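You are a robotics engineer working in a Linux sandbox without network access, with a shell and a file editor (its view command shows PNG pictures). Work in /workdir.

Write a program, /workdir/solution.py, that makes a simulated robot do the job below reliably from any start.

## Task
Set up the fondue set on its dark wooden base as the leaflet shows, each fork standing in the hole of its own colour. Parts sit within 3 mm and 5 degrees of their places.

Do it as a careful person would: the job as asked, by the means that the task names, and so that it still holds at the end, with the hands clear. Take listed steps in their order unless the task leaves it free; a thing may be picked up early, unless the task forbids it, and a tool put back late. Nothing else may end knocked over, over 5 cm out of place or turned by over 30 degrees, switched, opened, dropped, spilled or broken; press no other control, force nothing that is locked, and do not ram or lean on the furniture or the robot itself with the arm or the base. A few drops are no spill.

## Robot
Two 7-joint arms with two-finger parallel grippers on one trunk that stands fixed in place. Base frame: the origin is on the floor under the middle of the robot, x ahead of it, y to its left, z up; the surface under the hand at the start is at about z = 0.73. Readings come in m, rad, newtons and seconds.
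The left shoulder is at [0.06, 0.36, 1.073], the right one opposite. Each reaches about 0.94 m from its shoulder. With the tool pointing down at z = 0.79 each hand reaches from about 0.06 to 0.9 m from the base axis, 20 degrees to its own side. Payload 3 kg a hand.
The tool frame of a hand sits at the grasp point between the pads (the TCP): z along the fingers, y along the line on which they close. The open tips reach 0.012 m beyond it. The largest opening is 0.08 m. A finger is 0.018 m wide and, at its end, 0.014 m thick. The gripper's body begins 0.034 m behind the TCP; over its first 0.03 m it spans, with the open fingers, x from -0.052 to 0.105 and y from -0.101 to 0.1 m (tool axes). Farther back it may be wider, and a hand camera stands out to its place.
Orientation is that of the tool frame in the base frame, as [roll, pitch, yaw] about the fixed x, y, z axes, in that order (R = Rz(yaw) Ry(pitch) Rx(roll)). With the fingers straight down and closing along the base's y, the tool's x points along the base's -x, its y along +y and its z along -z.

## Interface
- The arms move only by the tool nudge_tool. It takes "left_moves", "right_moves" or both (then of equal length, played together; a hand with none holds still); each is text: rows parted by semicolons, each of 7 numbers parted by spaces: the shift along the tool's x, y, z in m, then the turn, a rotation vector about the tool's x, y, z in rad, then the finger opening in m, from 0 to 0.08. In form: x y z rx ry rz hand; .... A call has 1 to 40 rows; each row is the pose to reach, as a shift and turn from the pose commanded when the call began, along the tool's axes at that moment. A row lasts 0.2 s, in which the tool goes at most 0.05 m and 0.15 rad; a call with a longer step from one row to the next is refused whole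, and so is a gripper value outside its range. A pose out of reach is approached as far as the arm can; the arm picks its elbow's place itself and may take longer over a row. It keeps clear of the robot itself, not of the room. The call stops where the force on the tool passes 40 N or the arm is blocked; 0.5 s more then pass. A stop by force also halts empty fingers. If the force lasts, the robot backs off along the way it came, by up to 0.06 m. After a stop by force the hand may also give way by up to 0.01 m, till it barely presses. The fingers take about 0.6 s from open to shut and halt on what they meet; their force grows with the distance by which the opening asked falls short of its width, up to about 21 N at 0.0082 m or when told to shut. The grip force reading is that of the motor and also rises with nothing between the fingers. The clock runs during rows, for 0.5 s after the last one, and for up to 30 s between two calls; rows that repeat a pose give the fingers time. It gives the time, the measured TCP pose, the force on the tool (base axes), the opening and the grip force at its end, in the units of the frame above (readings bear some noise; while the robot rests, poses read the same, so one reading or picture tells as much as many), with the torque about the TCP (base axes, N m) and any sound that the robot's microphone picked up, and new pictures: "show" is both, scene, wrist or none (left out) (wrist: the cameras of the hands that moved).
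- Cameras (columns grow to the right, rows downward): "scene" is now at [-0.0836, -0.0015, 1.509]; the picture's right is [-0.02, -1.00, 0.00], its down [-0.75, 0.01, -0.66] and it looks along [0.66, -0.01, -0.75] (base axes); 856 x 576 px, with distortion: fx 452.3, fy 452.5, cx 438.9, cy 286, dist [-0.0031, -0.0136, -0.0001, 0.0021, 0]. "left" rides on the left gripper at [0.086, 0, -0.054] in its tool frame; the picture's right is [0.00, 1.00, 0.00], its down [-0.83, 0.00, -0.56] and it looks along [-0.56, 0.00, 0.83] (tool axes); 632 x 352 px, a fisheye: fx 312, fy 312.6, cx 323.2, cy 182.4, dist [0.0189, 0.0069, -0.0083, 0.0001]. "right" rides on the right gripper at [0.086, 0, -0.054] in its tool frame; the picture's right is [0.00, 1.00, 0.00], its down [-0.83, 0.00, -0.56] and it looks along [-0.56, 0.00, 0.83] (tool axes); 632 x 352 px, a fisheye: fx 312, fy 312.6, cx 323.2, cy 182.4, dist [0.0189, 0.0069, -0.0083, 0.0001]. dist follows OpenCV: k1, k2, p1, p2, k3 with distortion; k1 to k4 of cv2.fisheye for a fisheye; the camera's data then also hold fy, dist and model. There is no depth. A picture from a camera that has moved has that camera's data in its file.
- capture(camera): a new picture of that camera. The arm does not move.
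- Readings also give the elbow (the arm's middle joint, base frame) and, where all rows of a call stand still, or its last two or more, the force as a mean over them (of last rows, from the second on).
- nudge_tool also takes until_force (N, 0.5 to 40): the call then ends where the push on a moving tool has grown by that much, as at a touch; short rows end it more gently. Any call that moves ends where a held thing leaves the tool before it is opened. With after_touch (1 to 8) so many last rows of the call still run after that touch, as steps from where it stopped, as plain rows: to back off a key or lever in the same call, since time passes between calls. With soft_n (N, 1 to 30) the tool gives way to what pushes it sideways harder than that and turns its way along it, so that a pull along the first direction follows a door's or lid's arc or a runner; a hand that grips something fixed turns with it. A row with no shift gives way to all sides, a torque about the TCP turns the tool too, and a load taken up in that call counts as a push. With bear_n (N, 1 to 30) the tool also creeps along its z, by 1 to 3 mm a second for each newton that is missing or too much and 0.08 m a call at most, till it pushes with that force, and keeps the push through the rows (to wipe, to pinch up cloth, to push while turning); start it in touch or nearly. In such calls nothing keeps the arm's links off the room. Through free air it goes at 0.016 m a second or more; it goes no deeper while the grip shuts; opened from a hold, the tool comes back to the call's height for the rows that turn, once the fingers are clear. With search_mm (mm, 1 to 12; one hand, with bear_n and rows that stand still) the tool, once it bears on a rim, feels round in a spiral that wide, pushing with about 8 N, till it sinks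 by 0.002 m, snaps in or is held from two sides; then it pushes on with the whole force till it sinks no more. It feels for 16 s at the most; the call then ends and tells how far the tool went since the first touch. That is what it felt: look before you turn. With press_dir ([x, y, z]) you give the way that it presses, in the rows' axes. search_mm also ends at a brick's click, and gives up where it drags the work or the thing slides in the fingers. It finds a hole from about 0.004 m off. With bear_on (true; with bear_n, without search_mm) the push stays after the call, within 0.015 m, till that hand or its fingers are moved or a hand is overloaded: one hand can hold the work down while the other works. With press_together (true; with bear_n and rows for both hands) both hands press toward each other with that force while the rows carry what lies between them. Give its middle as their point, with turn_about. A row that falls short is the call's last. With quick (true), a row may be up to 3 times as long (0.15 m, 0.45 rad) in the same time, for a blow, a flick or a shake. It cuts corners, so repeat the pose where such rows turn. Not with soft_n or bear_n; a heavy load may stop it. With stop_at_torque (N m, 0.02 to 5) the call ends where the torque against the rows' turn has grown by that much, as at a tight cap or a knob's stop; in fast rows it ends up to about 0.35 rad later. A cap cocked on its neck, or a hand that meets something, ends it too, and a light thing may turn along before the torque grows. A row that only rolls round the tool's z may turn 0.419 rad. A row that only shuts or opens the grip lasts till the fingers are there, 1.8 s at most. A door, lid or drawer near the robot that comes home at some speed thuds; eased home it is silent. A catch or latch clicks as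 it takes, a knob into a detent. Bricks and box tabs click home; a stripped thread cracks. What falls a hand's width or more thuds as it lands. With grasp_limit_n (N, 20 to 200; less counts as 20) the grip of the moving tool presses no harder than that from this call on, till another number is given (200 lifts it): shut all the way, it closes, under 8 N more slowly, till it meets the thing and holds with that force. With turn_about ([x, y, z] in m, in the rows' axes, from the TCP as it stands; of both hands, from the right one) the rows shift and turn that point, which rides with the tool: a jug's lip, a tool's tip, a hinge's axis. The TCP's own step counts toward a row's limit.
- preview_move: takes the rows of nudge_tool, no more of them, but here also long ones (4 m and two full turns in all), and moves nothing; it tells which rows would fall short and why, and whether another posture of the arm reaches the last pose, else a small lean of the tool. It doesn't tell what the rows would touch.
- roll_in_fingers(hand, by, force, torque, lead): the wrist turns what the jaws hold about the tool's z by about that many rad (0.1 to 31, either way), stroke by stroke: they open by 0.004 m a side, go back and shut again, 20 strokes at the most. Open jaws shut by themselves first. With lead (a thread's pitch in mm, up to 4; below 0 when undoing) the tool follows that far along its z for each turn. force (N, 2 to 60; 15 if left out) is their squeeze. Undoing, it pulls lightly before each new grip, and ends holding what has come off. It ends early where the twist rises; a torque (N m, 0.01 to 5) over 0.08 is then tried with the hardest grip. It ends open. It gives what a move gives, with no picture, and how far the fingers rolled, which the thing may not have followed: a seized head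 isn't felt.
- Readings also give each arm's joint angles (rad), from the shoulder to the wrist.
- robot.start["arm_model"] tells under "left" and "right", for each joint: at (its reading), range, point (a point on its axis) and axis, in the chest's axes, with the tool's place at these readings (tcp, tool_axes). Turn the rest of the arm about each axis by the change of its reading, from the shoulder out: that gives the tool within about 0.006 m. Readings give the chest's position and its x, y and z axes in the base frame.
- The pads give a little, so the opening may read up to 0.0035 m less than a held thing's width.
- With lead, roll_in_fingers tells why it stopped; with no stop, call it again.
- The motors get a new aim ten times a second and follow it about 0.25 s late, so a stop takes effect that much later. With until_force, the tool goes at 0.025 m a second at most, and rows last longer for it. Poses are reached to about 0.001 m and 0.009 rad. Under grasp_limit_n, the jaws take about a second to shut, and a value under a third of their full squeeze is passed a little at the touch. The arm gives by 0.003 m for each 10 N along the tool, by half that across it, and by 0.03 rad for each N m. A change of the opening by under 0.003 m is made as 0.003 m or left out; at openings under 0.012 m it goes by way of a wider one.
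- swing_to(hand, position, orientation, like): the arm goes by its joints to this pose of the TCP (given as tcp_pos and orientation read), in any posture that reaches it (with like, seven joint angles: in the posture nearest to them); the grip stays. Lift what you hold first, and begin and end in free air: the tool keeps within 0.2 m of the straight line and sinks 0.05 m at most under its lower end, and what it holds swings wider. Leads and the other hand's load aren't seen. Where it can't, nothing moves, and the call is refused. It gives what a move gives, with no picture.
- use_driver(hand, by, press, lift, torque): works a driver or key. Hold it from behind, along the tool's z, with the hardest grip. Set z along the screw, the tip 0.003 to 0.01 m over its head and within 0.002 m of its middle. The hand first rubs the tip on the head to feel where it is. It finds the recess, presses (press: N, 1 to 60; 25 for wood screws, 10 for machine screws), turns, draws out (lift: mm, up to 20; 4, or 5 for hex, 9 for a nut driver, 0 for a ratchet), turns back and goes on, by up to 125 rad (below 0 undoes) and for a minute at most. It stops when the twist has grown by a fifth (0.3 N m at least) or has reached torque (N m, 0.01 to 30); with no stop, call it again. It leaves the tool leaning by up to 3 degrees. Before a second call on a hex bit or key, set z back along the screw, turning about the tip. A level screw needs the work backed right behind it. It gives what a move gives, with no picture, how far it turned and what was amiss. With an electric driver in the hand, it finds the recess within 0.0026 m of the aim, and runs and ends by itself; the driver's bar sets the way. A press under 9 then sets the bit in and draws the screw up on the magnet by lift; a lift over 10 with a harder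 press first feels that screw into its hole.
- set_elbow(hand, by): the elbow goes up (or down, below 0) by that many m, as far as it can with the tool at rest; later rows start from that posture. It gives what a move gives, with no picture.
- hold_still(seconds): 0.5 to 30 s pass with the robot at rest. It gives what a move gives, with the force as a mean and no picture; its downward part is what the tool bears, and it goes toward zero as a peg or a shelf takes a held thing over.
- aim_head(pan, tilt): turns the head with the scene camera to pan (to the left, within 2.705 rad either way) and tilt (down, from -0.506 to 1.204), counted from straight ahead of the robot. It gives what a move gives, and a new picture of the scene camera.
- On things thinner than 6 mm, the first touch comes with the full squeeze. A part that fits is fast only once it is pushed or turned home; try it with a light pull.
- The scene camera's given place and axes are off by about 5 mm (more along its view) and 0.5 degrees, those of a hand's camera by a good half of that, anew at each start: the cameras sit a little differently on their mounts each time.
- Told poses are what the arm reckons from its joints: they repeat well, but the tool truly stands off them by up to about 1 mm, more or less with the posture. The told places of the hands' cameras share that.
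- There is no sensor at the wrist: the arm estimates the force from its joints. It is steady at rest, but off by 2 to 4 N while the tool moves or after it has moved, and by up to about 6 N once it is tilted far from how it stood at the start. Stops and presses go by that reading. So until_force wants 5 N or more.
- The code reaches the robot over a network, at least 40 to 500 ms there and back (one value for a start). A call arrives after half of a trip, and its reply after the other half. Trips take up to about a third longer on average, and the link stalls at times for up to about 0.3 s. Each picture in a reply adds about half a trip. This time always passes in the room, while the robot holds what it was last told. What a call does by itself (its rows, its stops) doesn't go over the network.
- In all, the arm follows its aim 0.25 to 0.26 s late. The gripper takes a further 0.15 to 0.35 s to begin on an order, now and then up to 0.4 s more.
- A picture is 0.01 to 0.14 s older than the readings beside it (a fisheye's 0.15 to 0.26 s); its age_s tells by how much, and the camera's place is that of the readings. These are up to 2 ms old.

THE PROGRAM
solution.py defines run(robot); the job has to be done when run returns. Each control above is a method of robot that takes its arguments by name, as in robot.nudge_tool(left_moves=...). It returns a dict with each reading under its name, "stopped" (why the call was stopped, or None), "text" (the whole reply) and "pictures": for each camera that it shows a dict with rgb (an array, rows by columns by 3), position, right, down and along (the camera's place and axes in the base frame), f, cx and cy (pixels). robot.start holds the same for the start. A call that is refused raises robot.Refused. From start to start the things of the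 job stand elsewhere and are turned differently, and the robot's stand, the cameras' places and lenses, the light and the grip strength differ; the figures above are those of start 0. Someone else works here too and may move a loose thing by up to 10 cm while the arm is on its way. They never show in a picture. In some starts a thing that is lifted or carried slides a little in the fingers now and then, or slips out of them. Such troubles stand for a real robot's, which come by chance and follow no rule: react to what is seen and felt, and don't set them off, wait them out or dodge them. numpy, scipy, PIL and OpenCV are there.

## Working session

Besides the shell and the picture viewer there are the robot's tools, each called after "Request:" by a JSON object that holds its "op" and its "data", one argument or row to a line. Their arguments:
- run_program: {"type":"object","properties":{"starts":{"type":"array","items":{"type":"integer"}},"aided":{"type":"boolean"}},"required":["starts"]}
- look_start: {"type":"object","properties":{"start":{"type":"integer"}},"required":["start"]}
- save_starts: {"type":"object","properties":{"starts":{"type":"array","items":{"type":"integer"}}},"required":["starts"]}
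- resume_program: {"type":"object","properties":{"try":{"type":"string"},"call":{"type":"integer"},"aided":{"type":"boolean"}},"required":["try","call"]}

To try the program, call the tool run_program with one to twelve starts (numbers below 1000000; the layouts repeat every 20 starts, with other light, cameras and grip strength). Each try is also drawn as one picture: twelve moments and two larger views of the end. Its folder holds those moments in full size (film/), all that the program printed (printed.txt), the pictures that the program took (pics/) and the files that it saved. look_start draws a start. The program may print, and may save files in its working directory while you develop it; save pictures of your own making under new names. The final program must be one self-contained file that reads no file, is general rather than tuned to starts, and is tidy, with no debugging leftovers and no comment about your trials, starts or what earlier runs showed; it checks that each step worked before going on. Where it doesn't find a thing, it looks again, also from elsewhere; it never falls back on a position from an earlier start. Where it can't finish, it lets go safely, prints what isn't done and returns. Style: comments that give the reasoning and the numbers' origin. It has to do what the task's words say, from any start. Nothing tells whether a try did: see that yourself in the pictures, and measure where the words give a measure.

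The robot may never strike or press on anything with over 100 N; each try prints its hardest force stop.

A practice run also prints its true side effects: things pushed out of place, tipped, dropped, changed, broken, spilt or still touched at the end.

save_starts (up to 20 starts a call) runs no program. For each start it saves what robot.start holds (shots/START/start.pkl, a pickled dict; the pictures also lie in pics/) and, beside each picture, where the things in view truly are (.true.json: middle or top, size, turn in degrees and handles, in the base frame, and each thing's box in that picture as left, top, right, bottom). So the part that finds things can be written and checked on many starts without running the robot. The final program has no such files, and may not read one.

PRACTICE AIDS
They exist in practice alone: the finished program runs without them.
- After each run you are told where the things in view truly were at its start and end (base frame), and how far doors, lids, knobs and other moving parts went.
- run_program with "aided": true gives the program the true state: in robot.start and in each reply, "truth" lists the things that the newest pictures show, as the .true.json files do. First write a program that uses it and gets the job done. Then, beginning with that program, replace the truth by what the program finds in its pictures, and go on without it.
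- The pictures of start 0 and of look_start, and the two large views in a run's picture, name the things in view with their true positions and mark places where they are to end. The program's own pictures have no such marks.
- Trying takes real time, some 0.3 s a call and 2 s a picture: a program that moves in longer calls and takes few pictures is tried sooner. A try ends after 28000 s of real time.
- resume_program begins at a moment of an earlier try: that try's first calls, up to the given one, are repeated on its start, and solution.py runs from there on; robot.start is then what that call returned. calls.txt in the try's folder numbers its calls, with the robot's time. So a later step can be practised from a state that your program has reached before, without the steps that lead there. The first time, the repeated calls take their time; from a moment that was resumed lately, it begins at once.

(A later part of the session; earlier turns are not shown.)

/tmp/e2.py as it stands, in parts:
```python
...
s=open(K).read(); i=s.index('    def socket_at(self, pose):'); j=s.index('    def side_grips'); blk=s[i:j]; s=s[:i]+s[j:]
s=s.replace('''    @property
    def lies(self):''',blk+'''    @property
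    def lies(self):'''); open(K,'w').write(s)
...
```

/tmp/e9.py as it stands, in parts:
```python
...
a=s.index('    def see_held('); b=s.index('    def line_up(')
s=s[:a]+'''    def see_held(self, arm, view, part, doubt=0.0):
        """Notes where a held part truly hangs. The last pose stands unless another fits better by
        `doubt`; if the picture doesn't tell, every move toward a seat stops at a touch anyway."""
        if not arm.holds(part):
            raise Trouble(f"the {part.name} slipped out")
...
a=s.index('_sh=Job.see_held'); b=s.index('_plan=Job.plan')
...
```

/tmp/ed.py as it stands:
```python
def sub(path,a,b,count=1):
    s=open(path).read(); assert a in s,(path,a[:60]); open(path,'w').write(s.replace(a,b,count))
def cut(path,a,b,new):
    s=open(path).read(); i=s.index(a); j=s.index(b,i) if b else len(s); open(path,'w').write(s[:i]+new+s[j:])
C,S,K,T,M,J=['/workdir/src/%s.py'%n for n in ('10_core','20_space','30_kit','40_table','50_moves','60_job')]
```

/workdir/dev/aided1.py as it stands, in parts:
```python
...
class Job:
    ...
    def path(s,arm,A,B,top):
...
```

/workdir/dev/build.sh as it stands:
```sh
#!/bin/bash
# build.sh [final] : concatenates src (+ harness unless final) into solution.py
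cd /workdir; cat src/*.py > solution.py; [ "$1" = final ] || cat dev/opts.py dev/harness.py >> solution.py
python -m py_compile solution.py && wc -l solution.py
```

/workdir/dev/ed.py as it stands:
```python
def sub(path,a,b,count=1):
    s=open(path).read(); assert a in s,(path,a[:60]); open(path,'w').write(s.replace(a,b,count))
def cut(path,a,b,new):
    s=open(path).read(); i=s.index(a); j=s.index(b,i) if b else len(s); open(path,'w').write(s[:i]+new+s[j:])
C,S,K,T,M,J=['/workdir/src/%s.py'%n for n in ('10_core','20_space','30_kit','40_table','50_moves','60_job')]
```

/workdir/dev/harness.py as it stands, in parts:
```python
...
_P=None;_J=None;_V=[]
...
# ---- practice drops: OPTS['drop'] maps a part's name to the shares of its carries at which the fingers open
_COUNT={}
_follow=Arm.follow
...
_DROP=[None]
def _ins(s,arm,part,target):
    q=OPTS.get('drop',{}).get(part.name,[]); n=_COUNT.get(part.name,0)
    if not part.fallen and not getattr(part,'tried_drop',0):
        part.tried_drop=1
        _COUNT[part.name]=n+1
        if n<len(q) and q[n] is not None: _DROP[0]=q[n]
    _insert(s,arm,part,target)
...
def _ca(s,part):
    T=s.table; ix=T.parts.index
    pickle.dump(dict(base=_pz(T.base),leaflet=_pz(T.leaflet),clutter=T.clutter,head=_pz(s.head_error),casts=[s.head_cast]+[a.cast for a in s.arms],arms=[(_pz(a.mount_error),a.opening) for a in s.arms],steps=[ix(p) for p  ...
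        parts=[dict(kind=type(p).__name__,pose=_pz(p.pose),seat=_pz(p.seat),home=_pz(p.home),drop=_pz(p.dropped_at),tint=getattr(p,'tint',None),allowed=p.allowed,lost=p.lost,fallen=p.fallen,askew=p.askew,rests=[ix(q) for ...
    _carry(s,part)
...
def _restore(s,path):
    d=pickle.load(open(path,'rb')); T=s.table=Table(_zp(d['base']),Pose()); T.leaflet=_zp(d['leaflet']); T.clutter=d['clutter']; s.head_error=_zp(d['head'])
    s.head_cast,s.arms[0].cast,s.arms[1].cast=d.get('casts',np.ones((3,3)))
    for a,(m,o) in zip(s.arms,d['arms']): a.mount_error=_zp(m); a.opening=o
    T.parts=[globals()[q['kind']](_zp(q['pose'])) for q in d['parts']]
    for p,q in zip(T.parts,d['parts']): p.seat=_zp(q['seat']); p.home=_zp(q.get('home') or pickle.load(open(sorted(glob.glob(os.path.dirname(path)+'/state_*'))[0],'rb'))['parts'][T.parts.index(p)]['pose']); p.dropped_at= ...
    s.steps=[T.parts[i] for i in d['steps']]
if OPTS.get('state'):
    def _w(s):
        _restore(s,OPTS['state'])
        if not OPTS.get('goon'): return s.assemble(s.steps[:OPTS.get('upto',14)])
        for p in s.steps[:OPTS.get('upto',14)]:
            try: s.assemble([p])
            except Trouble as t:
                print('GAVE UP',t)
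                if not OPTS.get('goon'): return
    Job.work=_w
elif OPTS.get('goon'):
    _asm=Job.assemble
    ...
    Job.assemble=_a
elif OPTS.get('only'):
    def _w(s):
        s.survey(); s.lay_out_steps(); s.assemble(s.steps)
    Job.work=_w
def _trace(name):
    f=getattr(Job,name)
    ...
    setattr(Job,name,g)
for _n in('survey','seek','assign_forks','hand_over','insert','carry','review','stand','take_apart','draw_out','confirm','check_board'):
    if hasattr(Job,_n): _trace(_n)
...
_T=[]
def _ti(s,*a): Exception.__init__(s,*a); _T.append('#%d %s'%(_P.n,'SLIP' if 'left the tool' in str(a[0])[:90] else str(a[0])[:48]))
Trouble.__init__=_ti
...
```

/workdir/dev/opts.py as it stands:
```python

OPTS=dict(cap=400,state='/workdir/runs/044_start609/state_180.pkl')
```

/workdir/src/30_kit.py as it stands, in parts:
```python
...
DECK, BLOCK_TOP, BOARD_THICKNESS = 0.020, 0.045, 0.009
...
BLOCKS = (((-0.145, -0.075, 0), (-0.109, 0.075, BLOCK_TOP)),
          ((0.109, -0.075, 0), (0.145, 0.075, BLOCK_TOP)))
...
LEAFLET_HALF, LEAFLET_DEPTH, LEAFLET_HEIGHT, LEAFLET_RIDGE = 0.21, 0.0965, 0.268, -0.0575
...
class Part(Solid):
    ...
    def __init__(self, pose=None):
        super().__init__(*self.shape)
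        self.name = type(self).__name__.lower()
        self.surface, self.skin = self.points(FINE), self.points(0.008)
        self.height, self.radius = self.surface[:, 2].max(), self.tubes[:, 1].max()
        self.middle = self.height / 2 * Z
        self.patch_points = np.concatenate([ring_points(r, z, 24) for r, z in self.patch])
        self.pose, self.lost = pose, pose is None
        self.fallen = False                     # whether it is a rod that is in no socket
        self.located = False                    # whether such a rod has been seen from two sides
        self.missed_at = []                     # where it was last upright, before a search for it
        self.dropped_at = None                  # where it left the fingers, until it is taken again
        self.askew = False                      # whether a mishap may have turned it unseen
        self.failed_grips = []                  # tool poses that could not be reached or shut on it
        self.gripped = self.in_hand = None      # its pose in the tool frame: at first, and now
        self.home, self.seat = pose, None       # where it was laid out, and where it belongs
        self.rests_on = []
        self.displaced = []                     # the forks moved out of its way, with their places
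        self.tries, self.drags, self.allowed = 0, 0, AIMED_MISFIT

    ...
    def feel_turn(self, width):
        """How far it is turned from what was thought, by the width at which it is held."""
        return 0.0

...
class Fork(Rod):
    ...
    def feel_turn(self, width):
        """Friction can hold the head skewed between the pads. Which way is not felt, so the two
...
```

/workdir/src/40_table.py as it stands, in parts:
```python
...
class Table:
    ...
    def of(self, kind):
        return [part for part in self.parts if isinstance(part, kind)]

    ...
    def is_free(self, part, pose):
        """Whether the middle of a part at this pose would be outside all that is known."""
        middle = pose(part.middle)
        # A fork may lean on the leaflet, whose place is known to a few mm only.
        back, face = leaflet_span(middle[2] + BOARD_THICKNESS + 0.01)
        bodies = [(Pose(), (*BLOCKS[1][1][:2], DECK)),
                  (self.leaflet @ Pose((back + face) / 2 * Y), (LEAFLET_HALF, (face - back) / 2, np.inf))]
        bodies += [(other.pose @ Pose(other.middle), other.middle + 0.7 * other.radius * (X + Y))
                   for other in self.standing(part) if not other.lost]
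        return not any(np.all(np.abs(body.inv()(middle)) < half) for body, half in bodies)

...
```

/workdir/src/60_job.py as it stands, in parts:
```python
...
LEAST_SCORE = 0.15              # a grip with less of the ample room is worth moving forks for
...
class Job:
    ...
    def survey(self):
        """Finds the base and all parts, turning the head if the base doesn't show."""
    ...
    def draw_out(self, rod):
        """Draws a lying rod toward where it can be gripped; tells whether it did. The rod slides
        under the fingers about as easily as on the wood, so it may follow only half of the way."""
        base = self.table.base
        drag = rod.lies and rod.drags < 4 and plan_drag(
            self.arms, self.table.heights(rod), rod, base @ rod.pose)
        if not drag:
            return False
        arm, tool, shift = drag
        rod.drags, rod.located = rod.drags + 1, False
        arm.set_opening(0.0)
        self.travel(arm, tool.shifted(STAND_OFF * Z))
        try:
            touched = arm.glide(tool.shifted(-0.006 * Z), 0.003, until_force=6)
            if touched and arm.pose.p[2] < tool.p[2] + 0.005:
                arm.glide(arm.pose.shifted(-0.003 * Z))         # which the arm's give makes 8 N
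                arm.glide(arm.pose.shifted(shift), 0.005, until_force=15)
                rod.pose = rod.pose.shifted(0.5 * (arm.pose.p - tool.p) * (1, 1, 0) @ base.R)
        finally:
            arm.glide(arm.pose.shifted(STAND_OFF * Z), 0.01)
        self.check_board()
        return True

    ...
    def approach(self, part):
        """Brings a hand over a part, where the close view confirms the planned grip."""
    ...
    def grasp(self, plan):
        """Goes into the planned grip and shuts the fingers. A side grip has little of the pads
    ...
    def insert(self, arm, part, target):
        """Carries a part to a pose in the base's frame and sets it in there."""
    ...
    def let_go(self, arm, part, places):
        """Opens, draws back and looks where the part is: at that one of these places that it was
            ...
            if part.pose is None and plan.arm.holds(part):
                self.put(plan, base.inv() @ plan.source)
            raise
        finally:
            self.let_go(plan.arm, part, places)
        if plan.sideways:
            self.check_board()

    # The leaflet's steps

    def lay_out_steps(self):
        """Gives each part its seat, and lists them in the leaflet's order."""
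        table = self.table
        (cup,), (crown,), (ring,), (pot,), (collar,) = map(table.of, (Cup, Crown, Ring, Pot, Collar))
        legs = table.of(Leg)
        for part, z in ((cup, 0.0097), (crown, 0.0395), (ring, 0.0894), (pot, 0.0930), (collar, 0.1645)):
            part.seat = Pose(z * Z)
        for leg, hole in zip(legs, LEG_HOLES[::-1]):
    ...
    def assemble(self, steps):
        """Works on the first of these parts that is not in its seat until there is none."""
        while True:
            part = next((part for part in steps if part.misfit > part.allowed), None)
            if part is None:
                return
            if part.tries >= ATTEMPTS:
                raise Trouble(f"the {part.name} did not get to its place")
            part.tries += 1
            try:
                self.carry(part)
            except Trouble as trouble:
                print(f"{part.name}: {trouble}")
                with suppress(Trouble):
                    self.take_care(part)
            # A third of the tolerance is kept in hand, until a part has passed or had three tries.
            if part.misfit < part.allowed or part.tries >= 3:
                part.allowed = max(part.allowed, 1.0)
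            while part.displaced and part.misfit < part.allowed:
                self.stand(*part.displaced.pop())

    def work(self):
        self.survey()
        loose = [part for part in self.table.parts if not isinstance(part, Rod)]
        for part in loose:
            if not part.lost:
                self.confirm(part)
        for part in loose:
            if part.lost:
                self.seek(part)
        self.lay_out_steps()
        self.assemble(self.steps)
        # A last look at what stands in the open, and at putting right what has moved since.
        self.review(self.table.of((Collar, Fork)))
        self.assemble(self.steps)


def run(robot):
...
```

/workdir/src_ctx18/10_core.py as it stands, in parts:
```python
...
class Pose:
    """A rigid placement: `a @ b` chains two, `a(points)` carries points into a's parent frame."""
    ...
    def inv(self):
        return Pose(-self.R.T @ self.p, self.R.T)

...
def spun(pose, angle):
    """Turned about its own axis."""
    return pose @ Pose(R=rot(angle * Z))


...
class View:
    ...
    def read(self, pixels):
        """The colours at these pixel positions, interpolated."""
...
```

View /tmp/a.png

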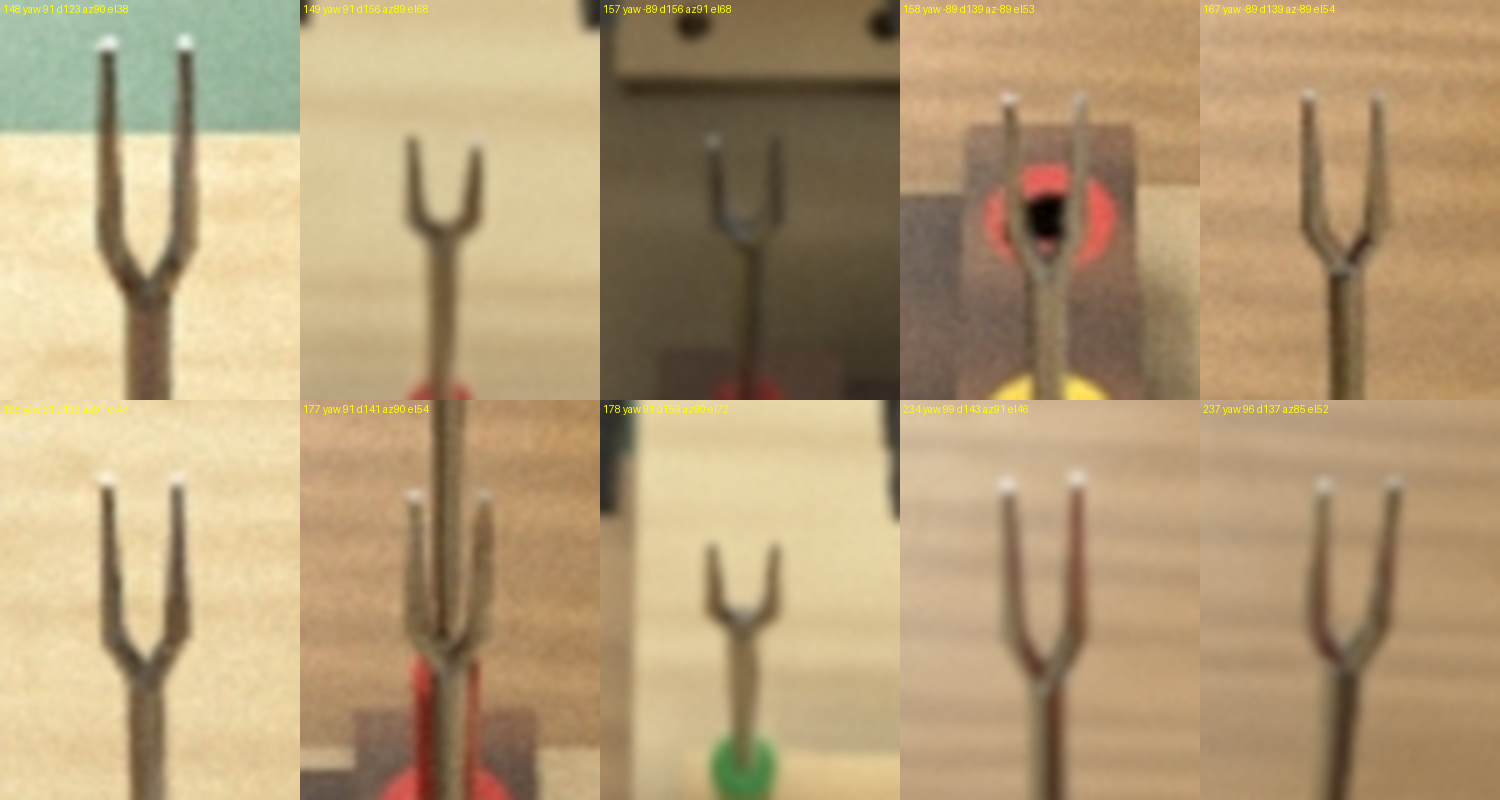

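```bash
cd /workdir; cat > /tmp/e.py <<'EOF'
import sys; sys.path.insert(0,'dev')
from ed import *
sub(K,'''        self.failed_grips = [] ''','''        self.jostled = False                    # whether one of its kind has fallen over near it
        self.failed_grips = [] ''')
sub(J,'''        base = self.table.base
        places = [base.inv() @ plan.source]
''','''        if part.fallen and part.dropped_at:
            for twin in self.table.of(type(part)):
                twin.jostled |= np.linalg.norm(twin.pose.p - part.dropped_at.p) < part.height
            part.jostled = False
        base = self.table.base
        places = [base.inv() @ plan.source]
''')
sub(J,'''    # The leaflet's steps
''','''    def square_up(self, fork):
        """A falling fork can turn another in its hole by more than a picture tells. Pads that shut
        on the flat of the head turn it square again, where there is room for that grip."""
        fork.askew = True
        if self.plan(fork).score < 2 * LEAST_SCORE:
            fork.askew = False
            return
        fork.pose = fork.seat
        plan = self.approach(fork)
        try:
            self.grasp(plan)
            fork.pose = spun(self.table.base.inv() @ plan.source, fork.feel_turn(plan.arm.width))
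        finally:
            self.let_go(plan.arm, fork, [fork.seat])

    # The leaflet's steps
''')
sub(J,'''            part = next((part for part in steps if part.misfit > part.allowed), None)
            if part is None:
                return
''','''            left = [part for part in steps if part.misfit > part.allowed]
            if not left:
                return
            # A dropped rod may be leaning on others of its kind, so it comes before them.
            part = next((twin for twin in left if twin.dropped_at and twin.name == left[0].name), left[0])
''')
sub(J,'''        self.assemble(self.steps)
        # A last look''','''        self.assemble(self.steps)
        for fork in self.table.of(Fork):
            if fork.jostled:
                with suppress(Trouble):
                    self.square_up(fork)
        # A last look''')
sub('dev/harness.py','''        if n<len(q) and q[n] is not None: _DROP[0]=q[n]''','''        if isinstance(q,float): _DROP[0]=_RND.uniform(.05,.97) if _RND.random()<q else None
        elif n<len(q) and q[n] is not None: _DROP[0]=q[n]''')
sub('dev/harness.py','''_COUNT={}''','''_COUNT={}; _RND=np.random.default_rng()''')
sub('dev/harness.py',"""'confirm','check_board'):""","""'confirm','check_board','square_up'):""")
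sub('dev/harness.py',"""lost=p.lost,fallen=p.fallen,""","""lost=p.lost,jostled=p.jostled,fallen=p.fallen,""")
sub('dev/harness.py',"""p.askew=q.get('askew',False);""","""p.askew=q.get('askew',False); p.jostled=q.get('jostled',False);""")
sub('dev/harness.py',"""        if not OPTS.get('goon'): return s.assemble(s.steps[:OPTS.get('upto',14)])""","""        if not OPTS.get('goon'): return s.finish() if OPTS.get('upto',14)==14 else s.assemble(s.steps[:OPTS['upto']])""")
sub('dev/harness.py',"""_T.append('#%d %s'%(_P.n,'SLIP' if 'left the tool' in str(a[0])[:90] else str(a[0])[:48]))""","""_T.append('#%d %s'%(_P.n,'SLIP' if 'left the tool' in str(a[0])[:90] else 'PD' if 'practice' in str(a[0]) else str(a[0])[:48]))""")
sub(J,'''        self.lay_out_steps()
        self.assemble(self.steps)
        for fork in''','''        self.lay_out_steps()
        self.finish()

    def finish(self):
        self.assemble(self.steps)
        for fork in''')
EOF
python3 /tmp/e.py; sed -n '/def work/,$p' src/60_job.py; printf "\nOPTS=dict(cap=400,state='/workdir/runs/044_start615/state_%s.pkl')\n" 333 > dev/opts.py; ls runs/044_start615/state_3*; dev/build.sh; awk 'length>105' src/*.py
```

```text
    def work(self):
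        self.survey()
        loose = [part for part in self.table.parts if not isinstance(part, Rod)]
        for part in loose:
            if not part.lost:
                self.confirm(part)
        for part in loose:
            if part.lost:
                self.seek(part)
        self.lay_out_steps()
        self.finish()

    def finish(self):
        self.assemble(self.steps)
        for fork in self.table.of(Fork):
            if fork.jostled:
                with suppress(Trouble):
                    self.square_up(fork)
        # A last look at what stands in the open, and at putting right what has moved since.
        self.review(self.table.of((Collar, Fork)))
        self.assemble(self.steps)


def run(robot):
    job = Job(robot)
    try:
        job.work()
    except Trouble as trouble:
        left = [part.name for part in job.steps if part.misfit > 1] or ["all parts"]
        print(f"Not done: {trouble}. Not in place: {', '.join(left)}.")
    for arm in job.arms:
        try:
            job.park(arm)
        except Trouble as trouble:
            print(f"The {arm.side} arm did not get clear: {trouble}")
runs/044_start615/state_304.pkl
runs/044_start615/state_309.pkl
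runs/044_start615/state_321.pkl
runs/044_start615/state_333.pkl
runs/044_start615/state_344.pkl
runs/044_start615/state_372.pkl
runs/044_start615/state_399.pkl
2865 solution.py
                  (self.leaflet @ Pose((back + face) / 2 * Y), (LEAFLET_HALF, (face - back) / 2, np.inf))]
            part = next((twin for twin in left if twin.dropped_at and twin.name == left[0].name), left[0])
```

```bash
cd /workdir; cat > /tmp/e.py <<'EOF'
import sys; sys.path.insert(0,'dev')
from ed import *
sub(T,'''        bodies = [(Pose(), (*BLOCKS[1][1][:2], DECK)),
                  (self.leaflet @ Pose((back + face) / 2 * Y), (LEAFLET_HALF, (face - back) / 2, np.inf))]
''','''        bodies = [(Pose(), (*BLOCKS[1][1][:2], DECK)),
                  (self.leaflet @ Pose((back + face) / 2 * Y), (LEAFLET_HALF, (face - back) / 2, 1))]
''')
sub(J,'''            part = next((twin for twin in left if twin.dropped_at and twin.name == left[0].name), left[0])
''','''            part = max(left, key=lambda twin: twin.name == left[0].name and bool(twin.dropped_at))
''')
sub(J,'''    def work(self):
        self.survey()
        loose''','''    def prepare(self):
        """Finds everything, and where it belongs."""
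        self.survey()
        loose''')
sub(J,'''        self.lay_out_steps()
        self.finish()

    def finish(self):
''','''        self.lay_out_steps()

    def work(self):
''')
sub(J,'''    try:
        job.work()
''','''    try:
        job.prepare()
        job.work()
''')
s=open('dev/harness.py').read()
s=s.replace("""    def _w(s):
        _restore(s,OPTS['state'])
        if not OPTS.get('goon'): return s.finish() if OPTS.get('upto',14)==14 else s.assemble(s.steps[:OPTS['upto']])
        for p in s.steps[:OPTS.get('upto',14)]:
            try: s.assemble([p])
            except Trouble as t:
                print('GAVE UP',t)
                if not OPTS.get('goon'): return
    Job.work=_w
elif OPTS.get('goon'):""","""    def _w(s):
        _restore(s,OPTS['state']); s.steps=s.steps[:OPTS.get('upto',14)]
    Job.prepare=_w
if OPTS.get('goon'):""")
s=s.replace("""elif OPTS.get('only'):
    def _w(s):
        s.survey(); s.lay_out_steps(); s.assemble(s.steps)
    Job.work=_w
""","")
open('dev/harness.py','w').write(s)
EOF
python3 /tmp/e.py; dev/build.sh; awk 'length>105' src/*.py; grep -n "Job.prepare\|Job.work" dev/harness.py
```

```text
2856 solution.py
143:    Job.prepare=_w
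```

Request:
{"op": "resume_program", "data": {
  "try": "044_start615",
  "call": 333,
  "aided": true
}}

```text
start 615: the program ran to its end; ended at 1612 s after 83 calls; force stops 0; side effects: none; picture: runs/046_start615/film.png
truly, at the start (base frame, m): burner cup middle [0.481, 0.031, 0.752], turned -64.0 degrees; burner crown middle [0.594, 0.059, 0.751], turned -144.0 degrees; stand leg middle [0.565, -0.1, 0.786], turned 90.0 degrees; stand leg middle [0.565, -0.145, 0.786], turned 90.0 degrees; stand leg middle [0.565, -0.19, 0.786], turned 90.0 degrees; pot ring middle [0.745, -0.38, 0.751], turned 90.0 degrees; cheese pot middle [0.828, 0.233, 0.778], turned -165.0 degrees; splash collar middle [0.587, -0.3, 0.751], turned 90.0 degrees; fondue fork middle [0.575, 0.303, 0.836], turned 90.0 degrees; fondue fork middle [0.575, 0.177, 0.836], turned 90.0 degrees; fondue fork middle [0.575, 0.345, 0.836], turned 90.0 degrees; fondue fork middle [0.575, 0.135, 0.836], turned 90.0 degrees; fondue fork middle [0.575, 0.261, 0.836], turned 90.0 degrees; fondue fork middle [0.575, 0.219, 0.836], turned 90.0 degrees; fondue leaflet middle [0.4, -0.25, 0.863], turned 90.0 degrees; peg middle [0.405, 0.305, 0.738], turned -175.0 degrees
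truly, at the end (base frame, m): burner cup middle [0.724, -0.058, 0.767], turned -142.0 degrees; burner crown middle [0.723, -0.058, 0.79], turned -89.0 degrees; stand leg middle [0.753, -0.006, 0.794], turned 111.0 degrees; stand leg middle [0.754, -0.109, 0.794], turned 137.0 degrees; stand leg middle [0.664, -0.059, 0.794], turned 91.0 degrees; pot ring middle [0.723, -0.058, 0.833], turned -149.0 degrees; cheese pot middle [0.723, -0.059, 0.871], turned -90.0 degrees; splash collar middle [0.724, -0.058, 0.915], turned 83.0 degrees; fondue fork middle [0.775, -0.184, 0.846], turned -89.0 degrees; fondue fork middle [0.725, -0.185, 0.846], turned 91.0 degrees; fondue fork middle [0.675, -0.186, 0.846], turned -89.0 degrees; fondue fork middle [0.772, 0.07, 0.846], turned 91.0 degrees; fondue fork middle [0.723, 0.069, 0.846], turned 91.0 degrees; fondue fork middle [0.673, 0.069, 0.846], turned 91.0 degrees; teal t-shirt middle [0.468, 0.628, 0.752], its own corners (two of the hem, then the upper outer ends) [[0.426, 0.648, 0.731], [0.461, 0.614, 0.752], [0.384, 0.695, 0.733], [0.436, 0.554, 0.731]], the middle of its top edge [0.567, 0.706, 0.734], 24% lying open
 TROUBLES  misfits cu0.3 cr0.3 le0.3 le0.1 le0.2 ri0.3 po0.3 co0.1 fo0.3 fo0.2 fo0.3 fo0.3 fo0.2 fo0.6 []
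```

```bash
cd /workdir; cat dev/opts.py; ls runs | tail -3; grep -v "fit.*base" runs/046_start615/log.txt | awk '/SQUARE_UP/,0' | cut -c1-170 | head -30; grep -c "def square_up" src/60_job.py
```

```text
OPTS=dict(cap=400,state='/workdir/runs/044_start615/state_333.pkl')
044_start615
045_start609
046_start615
SQUARE_UP fork
   plan fork left score 0.86 merit 0.86 lean 7 grip [  0.   0. 175.] target [127. -50.  10.]
   plan fork left score 0.92 merit 0.93 lean 8 grip [  0.   0. 175.] target [127. -50.  10.]
   #67 t1560 L rows 15 {'show': 'wrist'} -> p [771.2  68.8 993.5] F [-1.  -1.   1.1] w 18.0 e44/-7 
      fit[58] fork sup 0.60 view 0.70 p [771.5  69.6 749.2] d [ 0.3 -0.6  0.1] tilt 0.2 yaw 90.6 marks 0.78/32 | vs truth [-0.8  0.4  0.2] tilt 0.0 yaw 97.0
   plan fork left score 0.89 merit 1.02 lean 7 grip [ -0.  -0. 175.] target [127. -50.  10.]
   GRASP fork left score 0.89 merit 1.02 lean 7 grip [ -0.  -0. 175.] target [127. -50.  10.]
   #68 t1564 L rows 18 {'until_force': 8} -> p [770.8  69.  924.1] F [-0.5  0.1  1. ] w 18.0 e49/-8 
   #69 t1566 L rows 3 {} -> p [770.8  69.  924. ] F [-0.4  0.   0.9] w 2.6 e49/-8 
   #70 t1567 L rows 3 {} -> p [770.8  69.  924. ] F [-0.5  0.   0.8] w 17.6 e49/-8 
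   #71 t1570 L rows 9 {'show': 'wrist'} -> p [770.5  69.7 994.2] F [-0.2 -0.4  0. ] w 17.6 e44/-7 
      fit[60] fork sup 0.68 view 0.73 p [771.7  69.9 749.6] d [ 0.5 -0.4  0.1] tilt 0.1 yaw 90.7 marks 0.93/44 | vs truth [-0.5 -0.2  0.6] tilt 0.0 yaw 91.0
SQUARE_UP fork
   plan fork left score 1.00 merit 1.16 lean 1 grip [  0.   0. 175.] target [127.  50.  10.]
   plan fork left score 1.00 merit 1.17 lean 0 grip [  0.   0. 175.] target [127.  50.  10.]
   #72 t1572 L rows 6 {'show': 'wrist'} -> p [671.4  69.1 993.5] F [ 0.4 -0.7  0.5] w 17.6 e48/-5 
      fit[62] fork sup 0.82 view 0.70 p [671.5  69.2 749.5] d [ 0.7  0.3 -0. ] tilt 0.1 yaw 90.6 marks 1.00/32 | vs truth [-0.6  0.3  0.5] tilt 0.0 yaw 91.0
   plan fork left score 1.00 merit 1.23 lean 0 grip [ -0.  -0. 175.] target [127.  50.  10.]
   GRASP fork left score 1.00 merit 1.23 lean 0 grip [ -0.  -0. 175.] target [127.  50.  10.]
   #73 t1577 L rows 18 {'until_force': 8} -> p [671.7  69.2 924.4] F [-0.4  0.1  1.8] w 17.6 e54/-6 
   #74 t1578 L rows 3 {} -> p [671.6  69.1 924.2] F [-0.5  0.2  1.7] w 2.6 e54/-6 
   #75 t1580 L rows 3 {} -> p [671.6  69.1 924.2] F [-0.5  0.1  1.7] w 17.6 e54/-6 
   #76 t1582 L rows 9 {'show': 'wrist'} -> p [671.2  69.3 993.8] F [-0.5  0.6  0.1] w 17.6 e48/-6 
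      fit[64] fork sup 0.76 view 0.72 p [671.1  69.  749.3] d [ 0.3 -0.   0. ] tilt 0.2 yaw 90.6 marks 0.87/40 | vs truth [-1.5 -0.   0.3] tilt 0.0 yaw 91.0
REVIEW 
   #77 t1586 L rows 11 {'show': 'wrist'} -> p [ 700.2  111.3 1040.5] F [-0.9 -0.5 -0.4] w 17.6 e27/-1 
      fit[66] fork sup 0.79 view 0.72 p [767.9  70.1 749.2] d [-1.6  0.4 -0. ] tilt 0.5 yaw 90.8 marks 0.88/38 | vs truth [-3.4 -0.3  0.2] tilt 0.0 yaw 91.0
      fit[68] fork sup 0.68 view 0.72 p [671.6  69.3 749.3] d [ 2.2  0.8 -0. ] tilt 0.4 yaw 90.6 marks 0.83/34 | vs truth [-2.1  0.3  0.3] tilt 0.0 yaw 91.0
      fit[70] fork sup 0.52 view 0.72 p [717.4  71.2 749.1] d [-2.   2.1 -0.2] tilt 1.1 yaw 90.7 marks 0.72/36 NOSHOW | vs truth [-6.3  4.   0.1] tilt 0.0 yaw 91.0
      fit[72] fork sup 0.97 view 0.33 p [ 672.  -185.4  749.3] d [-0.2 -0.  -0. ] tilt 0.6 yaw -89.4 marks 0.97/31 | vs truth [-2.   0.8  0.3] tilt 0.0 yaw -89.0
1
```

```bash
cd /workdir; printf "\nOPTS=dict(cap=900,goon=True,drop=dict(fork=0.5,leg=0.3))\n" > dev/opts.py; dev/build.sh
```

```text
2856 solution.py
```

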